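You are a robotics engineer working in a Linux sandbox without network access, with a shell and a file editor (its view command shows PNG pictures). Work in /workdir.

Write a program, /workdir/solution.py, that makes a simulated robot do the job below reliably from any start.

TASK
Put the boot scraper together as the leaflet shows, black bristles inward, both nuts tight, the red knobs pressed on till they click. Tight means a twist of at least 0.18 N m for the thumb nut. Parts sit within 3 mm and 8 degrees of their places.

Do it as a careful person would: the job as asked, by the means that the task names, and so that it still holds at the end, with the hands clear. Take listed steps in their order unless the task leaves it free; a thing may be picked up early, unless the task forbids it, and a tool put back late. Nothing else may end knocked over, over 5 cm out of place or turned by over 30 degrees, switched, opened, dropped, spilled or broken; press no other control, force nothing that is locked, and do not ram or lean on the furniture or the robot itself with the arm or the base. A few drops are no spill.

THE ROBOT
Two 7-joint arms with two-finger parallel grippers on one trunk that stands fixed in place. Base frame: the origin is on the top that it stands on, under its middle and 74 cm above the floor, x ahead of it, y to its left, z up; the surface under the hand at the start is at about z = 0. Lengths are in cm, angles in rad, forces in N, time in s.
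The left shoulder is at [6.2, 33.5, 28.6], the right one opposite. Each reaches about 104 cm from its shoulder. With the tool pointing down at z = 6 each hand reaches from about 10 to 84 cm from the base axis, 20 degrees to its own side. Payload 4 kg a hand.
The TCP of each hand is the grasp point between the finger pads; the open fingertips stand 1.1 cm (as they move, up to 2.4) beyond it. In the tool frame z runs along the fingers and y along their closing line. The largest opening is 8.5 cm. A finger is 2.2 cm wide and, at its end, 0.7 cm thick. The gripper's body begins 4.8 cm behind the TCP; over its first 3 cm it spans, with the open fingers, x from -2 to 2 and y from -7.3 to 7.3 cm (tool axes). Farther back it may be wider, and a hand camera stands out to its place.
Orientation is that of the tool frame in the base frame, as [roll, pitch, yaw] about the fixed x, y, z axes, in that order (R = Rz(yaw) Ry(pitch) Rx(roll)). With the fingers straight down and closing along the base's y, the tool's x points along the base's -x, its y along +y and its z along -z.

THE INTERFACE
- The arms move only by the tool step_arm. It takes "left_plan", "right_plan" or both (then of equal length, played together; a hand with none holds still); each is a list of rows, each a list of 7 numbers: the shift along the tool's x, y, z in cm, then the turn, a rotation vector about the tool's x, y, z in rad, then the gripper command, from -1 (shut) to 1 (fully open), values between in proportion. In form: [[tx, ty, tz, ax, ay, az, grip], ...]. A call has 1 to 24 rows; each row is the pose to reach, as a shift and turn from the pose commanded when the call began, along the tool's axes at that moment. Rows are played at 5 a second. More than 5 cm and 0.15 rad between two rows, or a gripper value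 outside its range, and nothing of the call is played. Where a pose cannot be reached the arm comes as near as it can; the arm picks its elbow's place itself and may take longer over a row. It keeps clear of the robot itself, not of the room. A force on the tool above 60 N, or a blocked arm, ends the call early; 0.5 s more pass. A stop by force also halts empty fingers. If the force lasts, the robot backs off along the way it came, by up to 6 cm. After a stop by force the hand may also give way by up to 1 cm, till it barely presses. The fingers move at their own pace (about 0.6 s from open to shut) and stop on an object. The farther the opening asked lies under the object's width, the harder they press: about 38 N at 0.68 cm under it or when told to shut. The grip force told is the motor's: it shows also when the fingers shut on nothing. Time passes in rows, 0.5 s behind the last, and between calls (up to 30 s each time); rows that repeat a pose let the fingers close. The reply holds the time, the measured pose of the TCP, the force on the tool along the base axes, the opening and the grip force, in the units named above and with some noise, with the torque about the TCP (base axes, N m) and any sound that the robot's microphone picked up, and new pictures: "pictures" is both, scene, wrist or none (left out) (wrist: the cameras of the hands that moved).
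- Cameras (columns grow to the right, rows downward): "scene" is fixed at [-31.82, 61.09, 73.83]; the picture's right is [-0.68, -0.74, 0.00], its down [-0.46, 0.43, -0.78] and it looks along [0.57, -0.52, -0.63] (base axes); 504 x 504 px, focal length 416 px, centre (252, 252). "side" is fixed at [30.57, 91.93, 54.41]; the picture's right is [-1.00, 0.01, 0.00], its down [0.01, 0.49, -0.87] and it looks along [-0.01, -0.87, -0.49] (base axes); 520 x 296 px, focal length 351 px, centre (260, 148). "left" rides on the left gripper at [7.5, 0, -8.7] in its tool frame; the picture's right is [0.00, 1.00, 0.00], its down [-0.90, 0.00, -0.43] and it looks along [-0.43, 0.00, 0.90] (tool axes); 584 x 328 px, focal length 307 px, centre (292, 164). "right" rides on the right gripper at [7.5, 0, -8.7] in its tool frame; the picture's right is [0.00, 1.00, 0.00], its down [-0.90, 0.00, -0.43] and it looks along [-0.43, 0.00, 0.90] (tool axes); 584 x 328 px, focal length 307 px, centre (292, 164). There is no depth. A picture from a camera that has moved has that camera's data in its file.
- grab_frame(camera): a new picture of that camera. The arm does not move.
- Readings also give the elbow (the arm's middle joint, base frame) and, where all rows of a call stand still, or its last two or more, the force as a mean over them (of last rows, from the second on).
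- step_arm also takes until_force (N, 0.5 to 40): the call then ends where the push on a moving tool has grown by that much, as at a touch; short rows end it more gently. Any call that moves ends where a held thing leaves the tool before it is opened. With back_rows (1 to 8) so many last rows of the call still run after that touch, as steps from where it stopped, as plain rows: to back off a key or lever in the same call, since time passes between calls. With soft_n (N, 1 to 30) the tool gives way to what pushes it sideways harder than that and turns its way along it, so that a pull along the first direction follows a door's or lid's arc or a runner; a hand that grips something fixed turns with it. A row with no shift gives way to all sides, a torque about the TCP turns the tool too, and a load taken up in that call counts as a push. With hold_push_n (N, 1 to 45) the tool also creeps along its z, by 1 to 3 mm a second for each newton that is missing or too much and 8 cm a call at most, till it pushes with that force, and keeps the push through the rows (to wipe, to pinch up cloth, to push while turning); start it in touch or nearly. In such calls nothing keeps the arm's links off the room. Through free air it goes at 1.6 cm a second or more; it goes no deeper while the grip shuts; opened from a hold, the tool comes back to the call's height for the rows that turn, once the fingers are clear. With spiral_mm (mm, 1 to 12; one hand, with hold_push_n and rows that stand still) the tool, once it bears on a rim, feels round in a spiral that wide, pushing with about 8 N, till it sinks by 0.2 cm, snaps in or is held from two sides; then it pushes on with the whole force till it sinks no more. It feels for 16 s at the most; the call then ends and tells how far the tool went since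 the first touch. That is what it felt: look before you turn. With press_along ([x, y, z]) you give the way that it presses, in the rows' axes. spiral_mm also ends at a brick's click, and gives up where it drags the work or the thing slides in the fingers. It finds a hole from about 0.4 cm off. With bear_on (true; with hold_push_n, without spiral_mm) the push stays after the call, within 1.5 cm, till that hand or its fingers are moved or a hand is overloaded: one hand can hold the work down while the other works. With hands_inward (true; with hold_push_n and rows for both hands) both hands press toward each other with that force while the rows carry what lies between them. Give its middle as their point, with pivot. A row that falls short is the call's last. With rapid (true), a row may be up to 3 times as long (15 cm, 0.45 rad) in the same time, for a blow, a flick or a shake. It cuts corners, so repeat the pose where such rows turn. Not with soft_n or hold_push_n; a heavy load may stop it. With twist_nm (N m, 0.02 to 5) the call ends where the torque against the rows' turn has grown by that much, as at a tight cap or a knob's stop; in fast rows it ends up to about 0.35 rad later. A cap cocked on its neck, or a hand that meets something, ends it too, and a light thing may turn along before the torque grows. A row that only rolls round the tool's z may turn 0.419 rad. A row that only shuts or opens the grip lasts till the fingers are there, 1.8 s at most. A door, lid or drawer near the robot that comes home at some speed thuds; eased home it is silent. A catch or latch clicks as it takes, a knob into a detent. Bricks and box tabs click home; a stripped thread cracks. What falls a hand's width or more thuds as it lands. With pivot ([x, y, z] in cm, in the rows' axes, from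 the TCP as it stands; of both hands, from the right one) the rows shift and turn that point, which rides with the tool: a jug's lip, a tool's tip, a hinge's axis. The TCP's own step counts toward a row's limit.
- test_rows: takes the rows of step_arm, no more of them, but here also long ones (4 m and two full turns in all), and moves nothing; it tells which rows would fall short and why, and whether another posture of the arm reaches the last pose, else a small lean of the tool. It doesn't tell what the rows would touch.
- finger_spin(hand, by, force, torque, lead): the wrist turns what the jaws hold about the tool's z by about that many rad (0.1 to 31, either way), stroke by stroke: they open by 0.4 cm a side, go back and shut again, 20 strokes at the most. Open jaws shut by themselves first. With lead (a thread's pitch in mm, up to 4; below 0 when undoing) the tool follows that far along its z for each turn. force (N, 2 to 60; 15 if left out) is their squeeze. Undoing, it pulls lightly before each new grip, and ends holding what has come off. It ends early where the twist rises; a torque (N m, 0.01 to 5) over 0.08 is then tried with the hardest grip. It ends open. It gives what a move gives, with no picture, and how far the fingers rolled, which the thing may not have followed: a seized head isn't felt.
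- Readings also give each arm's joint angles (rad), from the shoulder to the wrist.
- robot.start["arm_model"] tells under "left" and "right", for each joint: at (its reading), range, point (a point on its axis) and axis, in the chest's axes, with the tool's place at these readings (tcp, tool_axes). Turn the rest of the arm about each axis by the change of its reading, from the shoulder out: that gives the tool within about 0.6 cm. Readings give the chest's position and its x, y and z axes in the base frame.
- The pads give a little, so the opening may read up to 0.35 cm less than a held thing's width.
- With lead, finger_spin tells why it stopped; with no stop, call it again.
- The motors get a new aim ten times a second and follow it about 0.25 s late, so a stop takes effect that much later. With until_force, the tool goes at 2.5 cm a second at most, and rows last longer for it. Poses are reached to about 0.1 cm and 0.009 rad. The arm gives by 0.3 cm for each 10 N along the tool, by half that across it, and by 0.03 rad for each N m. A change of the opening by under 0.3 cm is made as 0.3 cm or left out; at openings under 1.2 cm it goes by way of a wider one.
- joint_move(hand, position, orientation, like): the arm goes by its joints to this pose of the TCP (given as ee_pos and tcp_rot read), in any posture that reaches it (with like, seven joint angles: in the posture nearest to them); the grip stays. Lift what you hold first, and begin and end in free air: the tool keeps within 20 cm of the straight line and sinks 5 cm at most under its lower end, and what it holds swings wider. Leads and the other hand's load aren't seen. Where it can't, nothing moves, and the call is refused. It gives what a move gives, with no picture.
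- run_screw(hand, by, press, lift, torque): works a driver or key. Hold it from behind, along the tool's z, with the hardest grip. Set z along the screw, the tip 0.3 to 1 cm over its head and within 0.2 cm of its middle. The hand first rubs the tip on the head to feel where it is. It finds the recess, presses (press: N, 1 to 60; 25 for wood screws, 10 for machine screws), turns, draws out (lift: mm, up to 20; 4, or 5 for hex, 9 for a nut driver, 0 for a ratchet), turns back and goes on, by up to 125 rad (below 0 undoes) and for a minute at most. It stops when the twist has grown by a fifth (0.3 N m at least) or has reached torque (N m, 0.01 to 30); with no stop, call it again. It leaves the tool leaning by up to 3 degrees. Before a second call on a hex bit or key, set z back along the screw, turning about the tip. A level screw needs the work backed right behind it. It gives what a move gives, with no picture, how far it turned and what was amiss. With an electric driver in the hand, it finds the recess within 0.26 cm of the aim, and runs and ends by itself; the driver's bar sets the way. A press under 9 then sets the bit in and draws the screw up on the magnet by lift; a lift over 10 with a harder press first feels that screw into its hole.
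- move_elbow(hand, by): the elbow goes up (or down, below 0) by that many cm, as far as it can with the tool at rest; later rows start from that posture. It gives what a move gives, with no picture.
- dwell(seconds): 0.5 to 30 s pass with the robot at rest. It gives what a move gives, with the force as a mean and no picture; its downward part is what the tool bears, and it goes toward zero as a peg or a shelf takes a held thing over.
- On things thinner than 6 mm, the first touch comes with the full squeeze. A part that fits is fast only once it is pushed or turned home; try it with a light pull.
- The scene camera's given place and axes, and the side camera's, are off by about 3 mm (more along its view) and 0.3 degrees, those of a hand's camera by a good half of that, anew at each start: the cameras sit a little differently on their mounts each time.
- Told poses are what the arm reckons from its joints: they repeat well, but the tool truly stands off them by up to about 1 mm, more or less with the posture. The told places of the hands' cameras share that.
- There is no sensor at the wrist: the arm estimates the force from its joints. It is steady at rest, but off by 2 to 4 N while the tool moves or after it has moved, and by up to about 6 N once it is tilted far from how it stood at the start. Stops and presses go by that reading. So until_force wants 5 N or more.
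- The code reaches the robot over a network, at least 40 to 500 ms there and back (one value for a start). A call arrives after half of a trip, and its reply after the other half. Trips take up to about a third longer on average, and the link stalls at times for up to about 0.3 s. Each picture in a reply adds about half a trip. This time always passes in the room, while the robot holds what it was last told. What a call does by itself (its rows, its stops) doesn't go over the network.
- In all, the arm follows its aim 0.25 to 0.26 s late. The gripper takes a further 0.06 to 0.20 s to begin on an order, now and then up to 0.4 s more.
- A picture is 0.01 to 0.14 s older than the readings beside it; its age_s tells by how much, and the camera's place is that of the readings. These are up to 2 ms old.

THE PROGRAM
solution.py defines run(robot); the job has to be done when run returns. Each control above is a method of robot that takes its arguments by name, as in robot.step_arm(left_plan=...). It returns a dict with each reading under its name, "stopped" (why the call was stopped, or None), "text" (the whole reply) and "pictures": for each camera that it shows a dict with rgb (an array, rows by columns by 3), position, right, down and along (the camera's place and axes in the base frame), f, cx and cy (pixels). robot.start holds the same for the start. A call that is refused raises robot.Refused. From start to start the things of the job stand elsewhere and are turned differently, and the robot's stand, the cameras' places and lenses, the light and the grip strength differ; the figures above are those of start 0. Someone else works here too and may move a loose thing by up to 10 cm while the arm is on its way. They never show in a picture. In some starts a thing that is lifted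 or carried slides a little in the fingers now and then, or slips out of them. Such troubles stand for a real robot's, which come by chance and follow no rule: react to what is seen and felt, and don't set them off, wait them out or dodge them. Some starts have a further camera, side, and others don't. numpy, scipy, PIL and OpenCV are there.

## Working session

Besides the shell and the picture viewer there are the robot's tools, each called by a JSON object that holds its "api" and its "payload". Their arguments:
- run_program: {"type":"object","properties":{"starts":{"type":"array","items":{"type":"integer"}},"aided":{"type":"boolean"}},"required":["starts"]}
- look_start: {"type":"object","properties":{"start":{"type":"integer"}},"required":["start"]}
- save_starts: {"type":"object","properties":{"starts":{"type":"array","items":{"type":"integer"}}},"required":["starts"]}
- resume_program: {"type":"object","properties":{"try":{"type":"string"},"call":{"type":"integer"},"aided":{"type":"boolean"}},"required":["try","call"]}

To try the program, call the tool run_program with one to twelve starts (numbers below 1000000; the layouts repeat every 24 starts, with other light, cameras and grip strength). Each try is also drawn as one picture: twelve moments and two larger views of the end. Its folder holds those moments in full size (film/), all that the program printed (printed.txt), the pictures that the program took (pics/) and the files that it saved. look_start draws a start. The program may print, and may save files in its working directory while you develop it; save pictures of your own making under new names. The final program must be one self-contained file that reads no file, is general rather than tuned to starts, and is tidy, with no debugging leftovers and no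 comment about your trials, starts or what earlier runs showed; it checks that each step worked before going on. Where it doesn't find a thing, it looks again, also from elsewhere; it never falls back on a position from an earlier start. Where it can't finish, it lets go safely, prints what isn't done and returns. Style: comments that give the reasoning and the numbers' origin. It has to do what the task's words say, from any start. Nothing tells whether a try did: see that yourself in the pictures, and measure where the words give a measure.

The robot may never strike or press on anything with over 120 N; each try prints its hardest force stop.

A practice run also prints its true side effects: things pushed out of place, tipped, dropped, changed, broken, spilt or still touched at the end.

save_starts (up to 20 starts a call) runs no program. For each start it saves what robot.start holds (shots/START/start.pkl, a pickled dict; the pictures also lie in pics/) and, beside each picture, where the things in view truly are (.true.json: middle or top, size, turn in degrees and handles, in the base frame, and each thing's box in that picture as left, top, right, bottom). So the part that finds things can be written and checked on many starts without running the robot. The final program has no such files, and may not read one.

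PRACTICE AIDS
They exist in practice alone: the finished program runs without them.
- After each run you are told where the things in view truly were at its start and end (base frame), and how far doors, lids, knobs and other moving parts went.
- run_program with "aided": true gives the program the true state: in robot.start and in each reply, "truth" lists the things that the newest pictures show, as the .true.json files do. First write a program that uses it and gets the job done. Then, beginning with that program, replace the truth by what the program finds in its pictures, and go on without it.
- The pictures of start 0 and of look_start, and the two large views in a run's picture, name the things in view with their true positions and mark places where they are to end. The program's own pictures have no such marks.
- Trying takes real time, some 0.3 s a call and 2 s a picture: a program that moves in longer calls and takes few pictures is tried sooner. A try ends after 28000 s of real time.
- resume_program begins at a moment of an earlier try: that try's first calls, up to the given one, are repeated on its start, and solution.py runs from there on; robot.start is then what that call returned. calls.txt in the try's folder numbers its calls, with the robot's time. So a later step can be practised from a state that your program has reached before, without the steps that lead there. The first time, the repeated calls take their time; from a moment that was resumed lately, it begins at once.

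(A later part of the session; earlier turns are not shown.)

```bash
cd /workdir; cat dev/src/40_arms.py
```

```text
# ------------------------------------------------------------------- arms
# Each arm is a shoulder, an elbow and a wrist joined by straight links. Lengths,
# ranges and the joints' senses are those of the robot's arm model.

UPPER_ARM, FOREARM, HAND = 42.08, 31.43, 30.95
JOINT_LOW = np.array([-3.054, -2.199, -3.054, 0.035, -3.054, -2.042, -3.054])
JOINT_HIGH = np.array([3.054, 2.199, 3.054, 2.531, 3.054, 2.042, 3.054])
JOINT_SENSE = {'left': np.array([-1, 1, 1, 1, 1, 1, 1]), 'right': np.array([1, 1, -1, 1, -1, 1, -1])}
SWIVELS = np.linspace(-1.2, 1.2, 13)  # the elbow's turn about the shoulder-wrist line; 0 is up
LINK_RADIUS, WRIST_RADIUS = 4.8, 5.5
ROW_SHIFT, ROW_TURN, ROWS = 4.0, 0.13, 24  # a little under the limits of step_arm
ROOM = 1.5  # kept free round the arm in joint moves, which are fast and don't stop at a touch
SWAY = 7.0  # in straight moves the arm picks its elbow's place itself, up to so far from the plan


class Setback(Exception):
    """A step went wrong, and may be tried again after a new look."""


class NoWay(Setback):
    """No clear path leads there; nothing has been disturbed."""


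class Slipped(Setback):
    """The held part has left the fingers."""


def forward(side, posture):
    """Elbow, wrist and tool pose for joint angles (one set or several)."""
    q = np.moveaxis(np.asarray(posture) * JOINT_SENSE[side], -1, 0)
    upper = turn(Z, q[0]) @ turn(Y, q[1]) @ turn(Z, q[2])
    fore = upper @ turn(Y, q[3])
    tool = fore @ turn(Z, q[4]) @ turn(Y, q[5]) @ turn(Z, q[6] + np.pi)
    elbow = SHOULDERS[side] + UPPER_ARM * upper[..., :3, 2]
    wrist = elbow + FOREARM * fore[..., :3, 2]
    tool[..., :3, 3] = wrist + HAND * tool[..., :3, 2]
    return elbow, wrist, tool


def ball_joint(matrix):
    """Both sets of z-y-z angles that give these rotations."""
    first = np.arctan2(matrix[..., 1, 2], matrix[..., 0, 2])
    bend = np.arccos(np.clip(matrix[..., 2, 2], -1, 1))
    last = np.arctan2(matrix[..., 2, 1], -matrix[..., 2, 0])
    return (np.stack([first, bend, last], -1),
            np.stack([first - np.copysign(np.pi, first), -bend, last - np.copysign(np.pi, last)], -1))


def postures(side, tools):
    """For each tool pose, all postures that reach it and how awkward each is.

    Like all costs in planning, the awkwardness is the joint travel in rad that is
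    worth avoiding it. It is infinite out of reach. Column k is the same family of
    postures for every pose, so it follows the arm along a short path.
    """
    reach = tools[:, :3, 3] - HAND * tools[:, :3, 2] - SHOULDERS[side]
    span, line = length(reach)[:, None, None], unit(reach)[:, None]
    cosine = (span ** 2 + UPPER_ARM ** 2 - FOREARM ** 2) / (2 * span * UPPER_ARM)
    up = unit(Z - line * line[..., 2:])
    out = np.cos(SWIVELS)[:, None] * up + np.sin(SWIVELS)[:, None] * np.cross(line, up)
    upper = np.minimum(cosine, 1) * line + np.sqrt(np.maximum(1 - cosine ** 2, 0)) * out
    fore = unit(reach[:, None] - UPPER_ARM * upper)
    hinge = np.cross(out, line)
    upper_axes = np.stack([np.cross(hinge, upper), hinge, upper], -1)
    fore_axes = np.stack([np.cross(hinge, fore), hinge, fore], -1)
    wrist_axes = np.swapaxes(fore_axes, -1, -2) @ (tools[:, None, :3, :3] * [-1, -1, 1])
    bend = angle_between(upper, fore)[..., None]
    q = np.concatenate([np.concatenate([shoulder, bend, wrist], -1)
                        for shoulder in ball_joint(upper_axes) for wrist in ball_joint(wrist_axes)], 1)
    q *= JOINT_SENSE[side]
    room = np.minimum(q - JOINT_LOW, JOINT_HIGH - q)
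    cost = (2 * np.tile(SWIVELS, 4) ** 2 + 12 * np.sum(np.maximum(0.45 - room, 0) ** 2, -1)
            + 0.3 * (q[..., 2] ** 2 + q[..., 4] ** 2))
    # The real links have small offsets, so stay 0.07 rad inside the ranges, and keep the elbow bent.
    return q, np.where((room.min(-1) > 0.07) & (q[..., 3] > 0.25), cost, np.inf)


def drawn_in(side, toward, roll):
    """The posture with the upper arm upright, the forearm level and pointing toward
    a place, and the hand hanging 40 cm over the table: above all that stands there."""
    x, y, _ = toward - SHOULDERS[side]
    return np.r_[np.array([np.arctan2(y, x), 0, 0, np.pi / 2, 0, np.pi / 2]) * JOINT_SENSE[side][:6], roll]


def effort(start, end):
    """The cost of a joint move: a fixed part, and the angle of its busiest joint."""
    return 1.0 + np.abs(end - start).max(-1)


def joint_path(start, end):
    """Postures 0.04 rad apart, which is 3 cm at the tool at the most."""
    return np.linspace(start, end, 3 + int(np.abs(end - start).max() / 0.04))


def along_line(start, end, count):
    """So many poses, evenly from one pose to another, both included."""
    part = np.linspace(0, 1, count)
    poses = start @ turn(rotation_vector(inverse(start) @ end), part)
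    poses[:, :3, 3] = start[:3, 3] + part[:, None] * (end - start)[:3, 3]
    return poses


class Arm:
    """One arm: its last readings, its clearances and its moves."""

    def __init__(self, body, side):
        self.body, self.side = body, side
        self.opening = OPEN   # as commanded; `gap` is as measured
        self.part = None      # the part that it holds,
        self.hold = None      # the tool's pose in that part's frame,
        self.first_hold = None  # the same as it was taken, or after it last slid,
        self.width = None     # and the gap that was read as the fingers shut on it
        self.mount = np.eye(4)  # the hand camera's true place, seen from its told place
        self.rest = None      # the posture in which it waits for the other arm
        self.read(body.robot.start)

    def read(self, reply):
        self.tool = shift(*reply[self.side + '_ee_pos'])
        self.tool[:3, :3] = Rotation.from_euler('xyz', reply[self.side + '_tcp_rot']).as_matrix()
        self.posture = np.array(reply[self.side + '_joint angles'], float)
        self.force = np.array(reply[self.side + '_ft_force'], float)
        self.gap = float(np.clip(reply[self.side + '_finger_gap'], 0, OPEN))

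    @property
    def other(self):
        return next(arm for arm in self.body.arms if arm is not self)

    @property
    def elbow(self):
        return forward(self.side, self.posture)[0]

    @property
    def grip(self):
        return self.opening / OPEN * 2 - 1

    @property
    def is_resting(self):
        (elbow, wrist, tool), (rest_elbow, rest_wrist, rest_tool) = (forward(self.side, q) for q in (self.posture, self.rest))
        return length([elbow - rest_elbow, wrist - rest_wrist, (tool - rest_tool)[:3, 3]]).max() < 4

    def reluctance(self, place):
        """The cost of using this arm there: it may be far off, and the other must make way."""
        return 0.12 * length(place - SHOULDERS[self.side]) + (0 if self.other.is_resting else 3)

    def shape(self, posture=None):
        """The arm as an obstacle, as it stands or in another posture."""
        elbow, wrist, tool = forward(self.side, self.posture if posture is None else posture)
        if posture is None:
            tool = self.tool
        joints = [SHOULDERS[self.side], elbow, wrist, apply(tool, -26 * Z)]
        links = [rod(ROBOT, WRIST_RADIUS, a - 4 * unit(b - a), b + 4 * unit(b - a))
                 for a, b in zip(joints, joints[1:])]
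        return union(links) + (fingers(self.gap) + WRIST_BODY).at(tool)

    def tool_path(self, path):
        """The tool's poses along a path; where it starts here, the model's error is faded out."""
        tools = forward(self.side, path)[2]
        if np.array_equal(path[0], self.posture):
            tools[:, :3, 3] += np.linspace(1, 0, len(path))[:, None] * (self.tool - tools[0])[:3, 3]
        return tools

    def link_clearance(self, path, obstacles, sway=0.0):
        """The least gap between the links and the obstacles, in these postures, if the elbow may sway."""
        elbow, wrist, _ = forward(self.side, path)
        # The first 15 cm of the upper arm are left out: they touch the arm's own column.
        upper, fore = spaced(0.4, 1, 0.1), spaced(0.85, 0, 0.13)
        points = ([SHOULDERS[self.side] + t * (elbow - SHOULDERS[self.side]) for t in upper]
                  + [wrist + t * (elbow - wrist) for t in fore])
        radii = np.r_[LINK_RADIUS + sway * np.r_[upper, fore[:-1]], WRIST_RADIUS]
        return obstacles.clearance(np.stack(points, -2), radii)

    def hand_clearance(self, tools, obstacles):
        """The least gap of gripper and load in these tool poses."""
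        points, radii = gripper_balls(round(self.gap, 1))
        if self.part:
            load = apply(inverse(self.hold), self.part.kind.points[::2])
            points, radii = np.r_[points, load], np.r_[radii, np.zeros(len(load))]
        return min(obstacles.clearance(apply(tools[i:i + 4], points), radii) for i in range(0, len(tools), 4))

    def clearance(self, path, obstacles):
        """The least gap of links, gripper and load along a path of postures."""
        return min(self.link_clearance(path, obstacles), self.hand_clearance(self.tool_path(path), obstacles))

    def postures_near(self, posture, tools):
        """For each tool pose, the posture in it that is most like this one, or None."""
        options, costs = postures(self.side, tools)
        costs = costs + 6 * effort(posture, options)
        return [q[cost.argmin()] if np.isfinite(cost.min()) else None for q, cost in zip(options, costs)]

    def way_out(self, posture, obstacles):
        """The straight move, upward or back along the fingers, that gives a crowded hand ROOM.
        Returned are the posture at its end and the least gap on the way."""
        tool = self.tool_path(posture[None])[0]
        if self.hand_clearance(tool[None], obstacles) >= ROOM:
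            return posture, ROOM
        back, ways = -tool[:3, 2], [(-np.inf, posture, -np.inf)]
        for direction in (Z, back, Z + back, *(2 * Z + aside for aside in apply(turn(Z, circle(6)), X))):
            tools, least = np.array([shift(*unit(direction) * d) for d in range(1, 21)]) @ tool, ROOM
            for count, (pose, option) in enumerate(zip(tools, self.postures_near(posture, tools))):
                if option is None or np.abs(option - posture).max() > 1:
                    break
                gap = self.hand_clearance(pose[None], obstacles)
                least = min(least, gap)
                if gap >= ROOM:
                    ways.append((20 * min(least, 0.6) - count, option, least))
                    break
        return max(ways, key=lambda way: way[0])[1:]

    def route(self, goal, obstacles, refused):
        """The quickest clear chain of joint moves to a posture, or None.

        Besides going straight, the arm may rise before it sets off, come down from
        above, or draw itself in as at rest and swing round.
        """
        nodes = [self.posture, goal]
        for end in nodes[:2]:
            above = np.array([shift(0, 0, rise) for rise in (5, 12, 22, 32)]) @ self.tool_path(end[None])
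            nodes += [posture for posture in self.postures_near(end, above) if posture is not None]
            nodes.append(drawn_in(self.side, forward(self.side, end)[1], end[6]))
        first_gap = min(ROOM, self.clearance(self.posture[None], obstacles))

        def is_clear(i, j):
            """An arm that is still short of room has 0.2 rad in which to gain it."""
            path = joint_path(nodes[i], nodes[j])
            early = min(5, len(path) - 1) if i == 0 else 0
            return (not any(np.abs(path - middle).max(1).min() < 0.15 for middle in refused)
                    and self.clearance(path[:early + 1], obstacles) >= first_gap - 0.3
                    and self.clearance(path[early:], obstacles) >= ROOM - 0.3)

        def price(i, j):
            """A load is best carried a short way, and low."""
            places = forward(self.side, joint_path(nodes[i], nodes[j]))[2][:, :3, 3]
            return effort(nodes[i], nodes[j]) + (0.05 * length(np.diff(places, axis=0)).sum() if self.part else 0)

        queue, reached = [(0.0, [0])], set()
        while queue:
            cost, chain = heapq.heappop(queue)
            last = chain[-1]
            if last in reached or (last != 0 and not is_clear(chain[-2], last)):
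                continue
            if last == 1:
                return [step for i, j in zip(chain, chain[1:]) for step in self.legs(nodes[i], nodes[j])]
            reached.add(last)
            for i in set(range(len(nodes))) - reached:
                heapq.heappush(queue, (cost + price(last, i), chain + [i]))
        return None

    def legs(self, start, end):
        """A joint move, halved till joint_move takes it as it is: it won't stray
        20 cm from the straight line, nor sink 5 cm under its ends."""
        places = forward(self.side, joint_path(start, end))[2][:, :3, 3]
        stray = length(places[:, None] - np.linspace(places[0], places[-1], 20)).min(1).max()
        if stray < 15 and places[:, 2].min() > places[[0, -1], 2].min() - 3:
            return [end]
        return self.legs(start, (start + end) / 2) + self.legs((start + end) / 2, end)

    def swing(self, posture, obstacles):
        """Goes to a posture by joint moves through free air."""
        refused = []
        while len(refused) < 4 and (chain := self.route(posture, obstacles, refused)):
            try:
                for step in chain:
                    tool = forward(self.side, step)[2]
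                    reply = self.body.call(
                        'joint_move', hand=self.side, position=tool[:3, 3].tolist(), like=step.tolist(),
                        orientation=Rotation.from_matrix(tool[:3, :3]).as_euler('xyz').tolist())
                    self.check_load()
                    if reply['stopped']:
                        raise Setback('the arm was stopped on its way: ' + reply['stopped'])
                return
            except NoWay:
                refused.append((self.posture + step) / 2)
        raise NoWay('no clear way for the %s arm' % self.side)

    def travel(self, posture, obstacles):
        """Goes to a posture. Where an end is crowded, the hand leaves it or comes to it
        straight and slowly, ready to stop at a touch."""
        def creep(goal):
            if self.slide(forward(self.side, goal)[2], until_force=15):
                raise Setback('the %s hand met something on its way' % self.side)

        entry, gap = self.way_out(posture, obstacles)
        if gap < 0.1:
            raise NoWay('no room for the %s hand' % self.side)
        departure = self.way_out(self.posture, obstacles)[0]
        if departure is not self.posture:
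            creep(departure)
        self.swing(entry, obstacles)
        if entry is not posture:
            creep(posture)

    def check_load(self):
        if self.part:
            self.part.pose = self.tool @ inverse(self.hold)
            if self.gap < max(self.width - 1.0, self.width / 3):
                part, self.part = self.part, None
                part.is_lost = True
                raise Slipped('a %s slipped from the fingers' % part.kind.name)

    def rows(self, poses):
        """Rows of step_arm for these tool poses."""
        steps = inverse(self.tool) @ np.array(poses)
        return np.c_[steps[:, :3, 3], rotation_vector(steps), np.full(len(steps), self.grip)].round(5).tolist()

    def play(self, rows, **options):
        """One call of step_arm; tells why it stopped, if it did."""
        reply = self.body.call('step_arm', **{self.side + '_plan': rows}, **options)
        self.check_load()
        if 'blocked' in (reply['stopped'] or ''):
            raise Setback('the %s arm was blocked' % self.side)
        return reply['stopped']

    def stay(self, count, **options):
        """So many rows without a move, for the fingers or for a push."""
        return self.play(self.rows([self.tool] * count), **options)

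    def roll_to(self, goal, step, **options):
        """Only rolls about the tool's z, to the roll of a pose; tells why it stopped, if it did."""
        angles = spaced(0, rotation_vector(inverse(self.tool) @ goal)[2] or step / 100, step)[1:]
        return self.play([[0, 0, 0, 0, 0, float(angle), self.grip] for angle in angles], **options)

    def slide(self, goal, step=ROW_SHIFT, **options):
        """Goes straight to a tool pose; tells why it stopped, if it did."""
        while True:
            rows = max(length((goal - self.tool)[:3, 3]) / step,
                       length(rotation_vector(inverse(self.tool) @ goal)) / ROW_TURN)
            poses = along_line(self.tool, goal, int(rows) + 2)[1:]
            stopped = self.play(self.rows(poses[:ROWS]), **options)
            if stopped or len(poses) <= ROWS:
                return stopped
            if length((poses[ROWS - 1] - self.tool)[:3, 3]) > 2:
                raise Setback('the %s arm fell short' % self.side)

    def can_slide(self, *goals):
        reply = self.body.robot.test_rows(**{self.side + '_plan': self.rows(goals)})
        return 'fall short' not in reply['text']

    def open_to(self, opening):
        self.opening = float(np.clip(opening, 0, OPEN))
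        self.stay(2)

    def let_go(self, opening):
        self.part = None
        self.open_to(opening)


class Body:
    """The robot: both arms, kept up to date with every reply."""

    def __init__(self, robot):
        self.robot = robot
        self.reply = robot.start
        self.arms = [Arm(self, side) for side in SHOULDERS]
        self.clicks = 0  # how many have been heard

    def call(self, name, **arguments):
        try:
            self.reply = getattr(self.robot, name)(**arguments)
        except self.robot.Refused as refusal:
            raise NoWay('the robot refused a move (%s)' % refusal) from None
        self.clicks += bool(re.search('heard:.*(snap|click)', self.reply['text']))
        for arm in self.arms:
            arm.read(self.reply)
        return self.reply
```

```bash
cd /workdir; cat dev/src/50_vision.py dev/src/60_parts.py
```

```text
# --------------------------------------------------------------- pictures
# A pixel's colour is taken as (log r/g, log g/b, mean log), so that the camera's
# cast and exposure are an offset, which the table and the board in view reveal.
# Each paint is a mix of a few looks (lit, shaded, glaring), measured in pictures:
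# share, mean colour, spread.
LOOKS = {
    TABLE: [(.8, (.01, .00, 4.95), (.03, .03, .25)), (.2, (.02, .02, 4.40), (.05, .06, .35))],
    PLANK: [(.75, (.17, .30, 5.05), (.035, .05, .2)), (.2, (.18, .33, 4.55), (.045, .07, .35)),
            (.05, (.08, .27, 5.30), (.07, .06, .15))],
    WOOD: [(.45, (.20, .33, 5.00), (.05, .07, .22)), (.5, (.30, .48, 4.30), (.06, .09, .35)),
           (.05, (.08, .28, 5.30), (.07, .07, .15))],
    GREEN: [(.6, (-.30, .26, 4.40), (.10, .08, .28)), (.2, (-.12, .12, 4.95), (.07, .06, .25)),
            (.2, (-.20, .40, 3.80), (.18, .10, .35))],
    RED: [(.5, (1.0, .17, 4.45), (.14, .10, .25)), (.25, (.90, .25, 3.95), (.15, .14, .22)),
          (.25, (.62, .10, 4.85), (.17, .10, .25))],
    BRASS: [(.45, (.27, 1.0, 4.55), (.06, .14, .40)), (.2, (.35, 1.12, 4.10), (.10, .26, .35)),
            (.1, (.20, .66, 4.60), (.04, .10, .30)), (.15, (.08, .72, 5.35), (.10, .22, .20)),
            (.1, (.00, .06, 5.52), (.04, .10, .12))],
    STEEL: [(.7, (.01, .01, 5.20), (.04, .04, .35)), (.25, (.12, .18, 4.55), (.08, .12, .25)),
            (.05, (-.10, .15, 4.40), (.10, .10, .35))],
    BLACK: [(.7, (.04, .03, 3.50), (.06, .07, .42)), (.3, (.14, .22, 3.70), (.07, .12, .40))],
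    BROWN: [(.85, (.44, .36, 3.50), (.11, .11, .35)), (.15, (.27, .25, 3.80), (.09, .12, .35))],
    HOLE: [(.6, (.30, .55, 3.40), (.12, .25, .50)), (.4, (1.25, .15, 3.25), (.22, .08, .33))],
    OTHER: [(.5, (.05, .08, 4.80), (.08, .12, .50)), (.5, (.20, .30, 4.20), (.40, .40, .80))],
    ROBOT: [(.6, (.04, .05, 3.60), (.07, .10, .45)), (.4, (.03, .03, 4.90), (.05, .07, .35))],
}
COLOUR_LOW, COLOUR_STEP, COLOUR_CELLS = np.array([-0.8, -0.4, 2.3]), np.array([0.025, 0.025, 0.1]), (88, 88, 36)
SURE = 3.0  # the most that one pixel may count, as a log likelihood ratio


@functools.lru_cache(None)
def colour_table():
    """The log likelihood of each paint (rows) for each cell of colour space."""
    axes = [low + step * np.arange(n) for low, step, n in zip(COLOUR_LOW, COLOUR_STEP, COLOUR_CELLS)]
    table = np.full((len(PAINTS),) + COLOUR_CELLS, 0.05)  # any paint may look like anything, rarely
    for paint, looks in LOOKS.items():
        for share, means, spreads in looks:
            bells = [np.exp(-0.5 * ((x - m) / s) ** 2) / (2.507 * s) for x, m, s in zip(axes, means, spreads)]
            table[paint] += share * np.einsum('i,j,k->ijk', *bells)
    return np.log(table).reshape(len(PAINTS), -1).astype(np.float32)


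def camera_mount(picture):
    """Where a hand's camera truly sits, seen from its told place.

    The open pads are in view at a known place. The side of each is a light strip
    between dark faces; the camera is where the strips' edges show the most contrast.
    """
    inner, outer, rear = 4.42, 4.97, -2.61
    edges = [((PAD_HALF, s * y, z), s * inward * Y) for s in SIGNS
             for y, inward in ((inner, 1), (outer, -1)) for z in np.linspace(rear + 0.2, 0.2, 12)]
    edges += [((PAD_HALF, s * y, rear), Z) for s in SIGNS for y in np.linspace(inner + 0.12, outer - 0.12, 8)]
    points, inward = map(np.array, zip(*edges))
    points = apply(inverse(CAMERA), np.r_[points + 0.03 * inward, points - 0.03 * inward])
    tone = cv2.GaussianBlur(np.log(np.asarray(picture['rgb'], np.float32).mean(-1) + 10), (0, 0), 0.8)
    best = np.zeros(3)
    for step, n in ((0.06, 12), (0.015, 5)):
        places = best + step * np.mgrid[-n:n + 1, -n:n + 1, -n:n + 1].reshape(3, -1).T
        local = points - places[:, None]
        pixels = picture['f'] * local[..., :2] / local[..., 2:] + (picture['cx'] - 0.5, picture['cy'] - 0.5)
        light, dark = np.split(cv2.remap(tone, pixels.astype(np.float32), None, cv2.INTER_LINEAR), 2, 1)
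        best = places[np.clip(light - dark, -0.3, 0.3).mean(1).argmax()]
    return shift(*best)


class View:
    """A picture with its camera, and with the depths and paints that the model expects in it."""

    def __init__(self, picture, surroundings, mount=np.eye(4)):
        self.told = shift(*picture['position'])
        self.told[:3, :3] = Rotation.from_matrix(
            np.column_stack([picture['right'], picture['down'], picture['along']])).as_matrix()
        self.pose = self.told @ mount
        self.focal, self.centre = picture['f'], np.array([picture['cx'], picture['cy']], float)
        rgb = np.asarray(picture['rgb'], np.float32) + 10  # 10 is about the noise in the dark
        self.size = np.array(rgb.shape[1::-1])
        self.tone = cv2.GaussianBlur(np.sqrt(rgb), (0, 0), 0.6)
        shape = tuple(self.size[::-1] // 2)
        self.backdrop = self.draw(surroundings, (np.full(shape, np.inf), np.full(shape, OTHER)))
        # The robot's outline is only roughly known, so 4 px round it count as hidden.
        depth, paint = self.backdrop
        robot = ndimage.minimum_filter(np.where(paint == ROBOT, depth, np.inf), 5)
        paint[robot < depth], depth[robot < depth] = ROBOT, robot[robot < depth]

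        red, green, blue = np.moveaxis(np.log(cv2.GaussianBlur(rgb, (0, 0), 0.8)), -1, 0)
        colours = np.stack([red - green, green - blue, (red + green + blue) / 3], -1)
        self.cells = self.colour_cells(colours - self.colour_cast(colours[1::2, 1::2]))

    def colour_cast(self, colours):
        """The picture's colour offset, from the pixels that should be table or board and look it."""
        offsets = np.concatenate([colours[self.backdrop[1] == paint] - LOOKS[paint][0][1]
                                  for paint in (TABLE, PLANK)])
        offsets = offsets[np.all(np.abs(offsets) < (0.15, 0.15, 0.7), 1)]
        return np.median(offsets, 0) if len(offsets) > 500 else np.zeros(3)

    @staticmethod
    def colour_cells(colours):
        index = np.moveaxis(np.rint((colours - COLOUR_LOW) / COLOUR_STEP).astype(int), -1, 0)
        return np.ravel_multi_index(tuple(index), COLOUR_CELLS, mode='clip').astype(np.int32)

    @property
    def eye(self):
        return self.pose[:3, 3]

    def project(self, points):
        """Pixel (column, row) and depth of points."""
        local = (points - self.eye) @ self.pose[:3, :3]
        depth = np.maximum(local[..., 2], 1e-3)
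        return self.centre + self.focal * local[..., :2] / depth[..., None], depth

    def rays(self, pixels):
        """Rays through pixels, so long that each advances the depth by one."""
        return (pixels - self.centre) / self.focal @ self.pose[:3, :2].T + self.pose[:3, 2]

    def shows(self, pixels, border=2):
        return np.all((pixels > border) & (pixels < self.size - border), -1)

    def faces(self, place):
        """Whether a thing at this place would be in the picture, at least in part."""
        return self.shows(self.project(place)[0], -20)

    def read(self, image, pixels):
        """Nearest values of a map of the picture, at any resolution."""
        size = np.array(image.shape[1::-1])
        index = np.clip(pixels * size / self.size, 0, size - 1).astype(int)
        return image[index[..., 1], index[..., 0]]

    def window(self, corners):
        """The picture's pixel box (low, high) that holds these corners' hull."""
        pixels, depth = self.project(corners.reshape(-1, 3))
        if depth.max() < 1:
            return np.zeros(2), np.zeros(2)
        return np.clip(pixels.min(0), 0, self.size), np.clip(pixels.max(0), 0, self.size)

    def draw(self, shape, onto):
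        """Half-size maps of depth and paint, with a shape drawn into them."""
        depth, paint = onto[0].copy(), onto[1].copy()
        for k, corners in enumerate(shape.corners()):
            low, high = self.window(corners)
            (left, top), (right, bottom) = (low / 2).astype(int), np.ceil(high / 2).astype(int)
            area = np.s_[top:bottom, left:right]
            if depth[area].size:
                pixels = 2.0 * np.moveaxis(np.mgrid[area][::-1], 0, -1) + 1
                enter = shape[k:k + 1].spans(self.eye, self.rays(pixels.reshape(-1, 2)))[0]
                enter = enter.reshape(pixels.shape[:2])
                nearer = (enter > 0) & (enter < depth[area])
                depth[area][nearer], paint[area][nearer] = enter[nearer], shape.paints[k]
        return depth, paint

    def odds(self, paint, rival, pixels):
        """How much better one paint explains these pixels than another does."""
        cells = self.read(self.cells, pixels)
        return np.clip(colour_table()[paint, cells] - colour_table()[rival, cells], -SURE, SURE)


class Sight:
    """A view together with everything known in it but the thing that is looked for."""

    def __init__(self, view, others=Shape()):
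        self.view = view
        self.depth, self.paint = view.draw(others, view.backdrop)

    def unhidden(self, pixels, depth):
        """Whether these points should show. Things touch what they lie on, hence the 0.7 cm."""
        slack = np.where(self.view.read(self.paint, pixels) == ROBOT, 0.0, 0.7)
        return self.view.shows(pixels) & (depth < self.view.read(self.depth, pixels) + slack)

    def odds(self, paint, pixels):
        """The odds for a paint against the one that is expected there."""
        return self.view.odds(paint, self.view.read(self.paint, pixels), pixels)

    def key_odds(self, paint, pixels):
        """The same, but also against the paints of all other parts."""
        rivals = {WOOD, RED, BRASS, BLACK, BROWN} - {paint}
        return np.min([self.odds(paint, pixels)] + [self.view.odds(paint, r, pixels) + 0.5 for r in rivals], 0)

    def cover(self, shape):
        """Pixels in which a shape would show, its paint in each, and the area that each stands for."""
        low, high = self.view.window(shape.corners())
        step = max(1.0, np.sqrt(np.prod(high - low) / 4000))
        pixels = np.stack(np.meshgrid(*(np.arange(int(a) + 0.5, b, step) for a, b in zip(low, high))), -1)
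        pixels = pixels.reshape(-1, 2)
        depth, paint = shape.cast(self.view.eye, self.view.rays(pixels))
        seen = self.unhidden(pixels, depth) & np.isfinite(depth)
        return pixels[seen], paint[seen], step ** 2


class Outline:
    """A shape's edges, to be matched to pictures. Smooth solids show only against other paints."""

    def __init__(self, shape, step, smooth=()):
        self.shape, self.step, self.smooth = shape, step, smooth
        self.samples = shape.edges(step)
        low, high = shape.bounds()
        self.middle = (low.min(0) + high.max(0)) / 2
        self.radius = length(high.max(0) - self.middle)

    def expected(self, pose, sight):
        """The edge samples that should show, as points, pixels, normals, lengths in px,
        and the paints before and beyond each."""
        view, shape = sight.view, self.shape.at(pose)
        flanks = self.shape.flanks(apply(inverse(pose), view.eye), self.step)
        points, directions, sizes, solids = map(np.concatenate, zip(self.samples, flanks))
        points = apply(pose, points)
        pixels, depth = view.project(points)
        tangents = view.project(points + (directions * sizes[:, None]) @ pose[:3, :3].T)[0] - pixels
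        keep = sight.unhidden(pixels, depth) & (length(tangents) > 0.5)
        keep[keep] = shape.cast(view.eye, view.rays(pixels[keep]))[0] > depth[keep] - 0.06
        points, pixels, tangents = points[keep], pixels[keep], tangents[keep]
        normals = unit(tangents[:, ::-1] * (1, -1))
        beside = np.concatenate([pixels - 1.2 * normals, pixels + 1.2 * normals])
        depth, paints = shape.cast(view.eye, view.rays(beside))
        paints = np.where(np.isfinite(depth), paints, view.read(sight.paint, beside)).reshape(2, -1)
        keep = (paints[0] != paints[1]) | ~np.isin(solids[keep], self.smooth)
        return points[keep], pixels[keep], normals[keep], length(tangents[keep]), paints[:, keep]

    def measure(self, pose, sight, reach):
        """Looks for each edge sample within a reach (cm) across itself.

        The edge is where the tone steps most and the two paints part best. Returned:
        the points, how their pixels move across the edge per cm, the offsets found (px),
        how distinct each is (0 to 1), the lengths (px) and the expected scatter (px).
        """
        view = sight.view
        points, pixels, normals, sizes, paints = self.expected(pose, sight)
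        if not len(points):
            return points, points, sizes, sizes, sizes, sizes
        depth = view.project(points)[1]
        scale = view.focal / depth
        width = np.clip(reach * scale, 1.5, 22)[:, None]
        steps = np.arange(-np.ceil(width.max()) - 1.5, np.ceil(width.max()) + 2, 0.5)
        lines = pixels[:, None] + steps[:, None] * normals[:, None]
        aside = normals[:, None, ::-1] * (1, -1) * np.clip(sizes / 3, 0.5, 2)[:, None, None]
        tone, odds = 0, 0
        for line in (lines - aside, lines, lines + aside):
            tone += cv2.remap(view.tone, (line - 0.5).astype(np.float32), None, cv2.INTER_LINEAR,
                              borderMode=cv2.BORDER_REPLICATE) / 3
            odds += view.odds(paints[0, :, None], paints[1, :, None], line) / 3
        slope = length(tone[:, 2:] - tone[:, :-2])
        parting = (np.cumsum(odds, 1) - odds / 2)[:, 1:-1] / (2 * SURE)
        steps = steps[1:-1]
        merit = 0.7 * parting + 2.0 * np.sqrt(slope) - 1.5 * (steps / width) ** 2
        merit[np.abs(steps) > width] = -np.inf
        # The steepest place within a pixel of the best one, to a fraction by a parabola.
        rows, best = np.arange(len(points)), merit.argmax(1)
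        best = np.where(np.abs(steps - steps[best, None]) <= 1, slope, -1).argmax(1).clip(1, len(steps) - 2)
        before, peak, after = (slope[rows, best + i] for i in (-1, 0, 1))
        offsets = steps[best] + np.clip(0.25 * (after - before) / np.maximum(2 * peak - before - after, 1e-3),
                                        -0.25, 0.25)
        distinct = np.clip((peak - 0.12) / 0.5, 0, 1) * (np.abs(offsets) < width[:, 0] + 0.6)
        # Bristles are ragged by 1.2 mm; other edges are as true as their bevels.
        ragged = np.isin(paints, (BLACK, BROWN)).any(0)
        scatter = 0.45 + np.where(ragged, 0.12, 0.012) * scale
        across = normals @ view.pose[:3, :2].T
        along = np.sum(normals * (pixels - view.centre), 1)[:, None] / view.focal * view.pose[:3, 2]
        return points, (across - along) * scale[:, None], offsets, distinct, sizes, scatter

    def fit(self, pose, sights, reaches, prior=None):
        """Moves the pose onto the edges seen, searching less widely each round.

        A prior is (pose, information matrix of a twist about the shape's middle).
        """
        for reach in reaches:
            centre = apply(pose, self.middle)
            found = [self.measure(pose, sight, reach) for sight in sights]
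            points, gains, offsets, distinct, sizes, scatter = map(np.concatenate, zip(*found))
            slopes = np.c_[gains, np.cross(points - centre, gains)]
            # Neighbouring pixels err alike, so 6 px of edge count as one reading.
            weights = distinct * np.minimum(sizes / 6, 1) / scatter ** 2
            tolerance = 1.5 * scatter + 0.3 * reach * length(gains)
            damping = np.diag(np.repeat([1, self.radius ** 2], 3)) / reach ** 2
            pull, information = np.zeros(6), np.zeros((6, 6))
            if prior is not None:
                information = prior[1]
                pull = information @ twist_between(pose, prior[0], centre)
            twist = np.zeros(6)
            for _ in range(4):
                robust = weights / (1 + ((offsets - slopes @ twist) / tolerance) ** 2) ** 2
                twist = np.linalg.solve(slopes.T * robust @ slopes + damping + information,
                                        slopes.T * robust @ offsets + pull)
            pose = twisted(pose, twist, centre)
        return pose

    def support(self, pose, sight):
        """The length (px) of the edges that should show, and of those that do, in their place."""
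        _, _, offsets, distinct, sizes, scatter = self.measure(pose, sight, 0.3)
        return sizes.sum(), np.sum(sizes * distinct * np.exp(-0.5 * (offsets / (1.5 * scatter)) ** 2))


def belief(pose, shifts, turns, axes=np.eye(3)):
    """A prior for Outline.fit, from standard deviations along and about three axes."""
    information = np.zeros((6, 6))
    information[:3, :3] = axes / np.square(shifts) @ axes.T
    information[3:, 3:] = axes / np.square(turns) @ axes.T
    return pose, information


# ------------------------------------------------------------------ parts

GRID_STEP = 0.8
FINE = (0.4, 0.3, 0.2, 0.15)  # how far each round of a fine fit looks for edges


def spread_axes():
    """26 attitudes whose z axes cover the sphere, at most 28 degrees from any direction."""
    return [frame(z, X, (0, 0, 0)) for z in itertools.product((-1, 0, 1), repeat=3) if any(z)]


def mean_over(image, weights):
    """The weighted mean of each cell's surroundings."""
    return cv2.filter2D(image.astype(np.float32), -1, weights / np.abs(weights).sum(), borderType=cv2.BORDER_CONSTANT)


class Kind:
    """What is known of one kind of part, in its own frame."""

    def __init__(self, name, shape, key, count, twins, is_round=False, smooth=()):
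        self.name, self.shape, self.count, self.is_round = name, shape, count, is_round
        self.key = shape[key:key + 1]  # the solid whose paint tells the part from all else
        self.paint = shape.paints[key]
        self.twins = np.array(twins)   # the turns that leave it as it is
        self.outline = Outline(shape, 0.25 if is_round else 0.5, smooth)
        self.points = shape[shape.paints != HOLE].surface(0.6)
        rolls = [turn(Z, end) @ turn(X, roll) for end in circle(3 - len(twins)) for roll in circle(4)]
        self.attitudes = spread_axes() if is_round else rolls

    def middle(self, pose):
        return apply(pose, self.outline.middle)

    def nearest_twin(self, pose, other):
        """Of the poses that look like this one, the one that is turned most like another."""
        if self.is_round:
            return frame(pose[:3, 2], other[:3, 0], pose[:3, 3])
        twins = pose @ self.twins
        return twins[length(rotation_vector(inverse(other) @ twins)).argmin()]

    def apart(self, pose, other):
        """The distance and the angle between two poses of the part."""
        pose = self.nearest_twin(pose, other)
        return length(self.middle(pose) - self.middle(other)), length(rotation_vector(inverse(other) @ pose))

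    def is_at(self, pose, place):
        """Whether a pose is within the task's 3 mm and 8 degrees of a place. The round parts
        sit on pins, which keep them upright; their tilt shows too poorly to ask as much."""
        distance, angle = self.apart(pose, place)
        return distance < 0.3 and angle < (15 if self.is_round else 6) * DEG

    def evidence(self, pose, sight):
        """How much better a picture is explained with the part there than without.

        Colours count per 25 px of area and edges per 3 px of length. Of the edges
        that should show, a third are matched by chance. Holes count once more, against
        the paint round them: they are small, but they tell which way up a part is.
        """
        pixels, paint, area = sight.cover(self.shape.at(pose))
        expected, found = self.outline.support(pose, sight)
        holes = sight.view.odds(HOLE, self.shape.paints[0], pixels[paint == HOLE]).clip(-0.5)
        return (sight.odds(paint, pixels).sum() + 3 * holes.sum()) * area / 25 + (found - expected / 3) / 3

    def key_odds(self, pose, sight):
        """The odds for the key paint, per pixel that should have it."""
        pixels, paint, _ = sight.cover(self.shape.at(pose))
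        return sight.key_odds(self.paint, pixels[paint == self.paint])

    def shows(self, pose, sights):
        """Whether the part is there, going by the share of its edges that show and by its
        key paint. Small parts, with their knurls and glare, show fewer edges."""
        expected, found = np.sum([self.outline.support(pose, sight) for sight in sights], 0)
        odds = np.concatenate([self.key_odds(pose, sight) for sight in sights])
        return len(odds) > 40 and found / (expected + 20) + odds.mean() / 10 > (0.5 if self.is_round else 0.7)

    def is_gone(self, pose, sight):
        """Whether a picture that should show the key paint well shows next to none of it."""
        odds = self.key_odds(pose, sight)
        return len(odds) > 200 and np.percentile(odds, 85) < -1

    def rested(self, pose, supports):
        """The pose raised or lowered by the gap between the part and what is next to it."""
        return shift(0, 0, -supports.clearance(apply(pose, self.points))) @ pose

    def fit(self, pose, sights, supports, reaches, tilt=0.5):
        """Fits a part at rest, which touches its support and tilts by about so much more."""
        for reach in reaches:
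            prior = belief(self.rested(pose, supports), (3, 3, 0.03 + reach / 8), (tilt, tilt, 0.5))
            pose = self.outline.fit(pose, sights, [reach], prior)
        return pose

    def ranked(self, poses, sights):
        """Pairs of evidence and pose, the best first."""
        return sorted(((sum(self.evidence(pose, sight) for sight in sights), pose) for pose in poses),
                      key=lambda result: -result[0])

    def refit(self, expected, sights):
        """The best pose, from two sides or more, of a part that may be higher or lower than expected, or askew."""
        twists = [np.r_[rise * Z, 0, 0, 0] for rise in (-0.5, 0, 0.5, 1.0)]
        twists += [np.r_[rise * Z, 0.12 * s * axis] for rise in (0, 0.5) for s in SIGNS for axis in (X, Y)]
        guesses = [twisted(expected, twist, self.middle(expected)) for twist in twists]
        return self.ranked((self.outline.fit(pose, sights, FINE, belief(pose, (0.3,) * 3, (0.1,) * 3))
                            for pose in guesses), sights)[0]

    def polish(self, pose, sights, supports):
        """Further fits of a long part. Its edges run side by side, and one is easily taken for the
        next, so they start from places round it, and from the tilts of a part on the board's edge."""
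        axes = flattened(pose, self.middle(pose))
        along, across = levelled(pose)[:3, :2].T
        shifts = [0 * X] + [s * d for s in SIGNS for d in (0.6 * along, 1.2 * along, 0.5 * across)]
        level = self.ranked((self.fit(shift(*d) @ axes, sights, supports, FINE, 0.001) for d in shifts), sights)
        guesses = [pose] + [twisted(pose, np.r_[0, 0, 0, s * tilt * axis], self.middle(pose))
                            for tilt in (0.12, 0.24) for s in SIGNS for axis in (along, across)]
        tilted = self.ranked((self.fit(self.rested(guess, supports), sights, supports, (0.7, *FINE))
                              for guess in guesses), sights)
        if len(sights) > 1:
            tilted.append(self.refit(pose, sights))
        # More freedom always fits a little better, so a tilt has to earn 1 % more.
        return level + [(0.99 * evidence, pose) for evidence, pose in tilted]

    def identify(self, seed, sights, supports):
        """The pose near a seed that the pictures bear out best, and its lead in evidence
        over the best pose that lies another way up."""
        supports = supports.near(seed[:3, 3], 14)
        guesses = [self.rested(self.rested(seed @ attitude @ shift(*-self.key.poses[0, :3, 3]), supports), supports)
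                   for attitude in self.attitudes]
        if self.is_round:
            results = self.ranked((self.fit(pose, sights, supports, (0.8, 0.5, 0.3)) for pose in guesses), sights)
            guesses = []
            for _, pose in results:
                if all(self.apart(pose, other)[1] > 0.3 for other in guesses):
                    guesses.append(pose)
            results = self.ranked((self.fit(pose, sights, supports, FINE) for pose in guesses[:5]), sights)
        else:
            # Held level at first, the fit can't be led astray by bristles.
            results = self.ranked((self.fit(pose, sights, supports, (1.5, 1.0, 0.6, 0.4), 0.001)
                                   for pose in guesses), sights)
            for _ in range(3):
                evidence, best = results[0]
                results = sorted(results + self.polish(best, sights, supports), key=lambda result: -result[0])
                if results[0][0] - evidence < 0.02 * abs(evidence):
                    break
        evidence, best = results[0]
        rivals = [e for e, pose in results if self.apart(pose, best)[1] > 0.6]
        return best, evidence - max(rivals + [0])

    def seeds(self, sights, ground, grid):
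        """Places and headings at which the key paint shows, the likeliest first.

        The grid is a block of points (height, x, y), GRID_STEP apart along x and y.
        """
        points, total, seen = grid.reshape(-1, 3), 0, 0
        for sight in sights:
            pixels, depth = sight.view.project(points)
            shows = sight.unhidden(pixels, depth)
            total += shows * np.maximum(sight.key_odds(self.paint, pixels), -1.5)
            seen += shows
        odds = (total / (seen + 0.3)).reshape(grid.shape[:3])
        headings = circle(1 if self.is_round else 36)[:18]
        cells = GRID_STEP * np.moveaxis(np.mgrid[-13:14, -13:14], 0, -1)
        merit = []
        for heading in headings:
            inside = self.key.halves[0, :2] - 0.3 - np.abs(cells @ turn(Z, heading)[:2, :2])
            kernel, border = np.clip(inside / GRID_STEP + 0.2, 0, 1).prod(-1), np.abs(inside.min(-1) + 2.5) < 0.8
            # A part's paint ends at its border, unlike that of the floor or of a shadow.
            merit.append([mean_over(layer, kernel) - np.maximum(mean_over(layer, border), 0) for layer in odds])
        merit = np.array(merit)
        while merit.max() > 0.1:
            heading, *cell = np.unravel_index(merit.argmax(), merit.shape)
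            seed = shift(*grid[tuple(cell)]) @ turn(Z, headings[heading])
            seed[:3, :3] = ground[:3, :3] @ seed[:3, :3]
            yield seed
            near = np.abs(apply(inverse(seed), grid[0].reshape(-1, 3))[:, :2]) < self.key.halves[0, :2] + 1.2
            merit[:, :, near.all(1).reshape(grid.shape[1:3])] = 0


SAME, HALF_Z, HALF_Y = np.eye(4), turn(Z, np.pi), turn(Y, np.pi)
SOLE = Kind('sole brush', SOLE_SHAPE, 2, 3, [SAME, HALF_Z], smooth=[2])
BAR = Kind('clamp bar', BAR_SHAPE, 0, 2, [SAME])
NUT = Kind('thumb nut', NUT_SHAPE, 0, 2, [SAME], is_round=True)
SIDE = Kind('side brush', SIDE_SHAPE, 1, 4, [SAME, HALF_Y], smooth=[1])
KNOB = Kind('red knob', KNOB_SHAPE, 0, 2, [SAME], is_round=True, smooth=[1])
KINDS = SOLE, SIDE, BAR, KNOB, NUT
```

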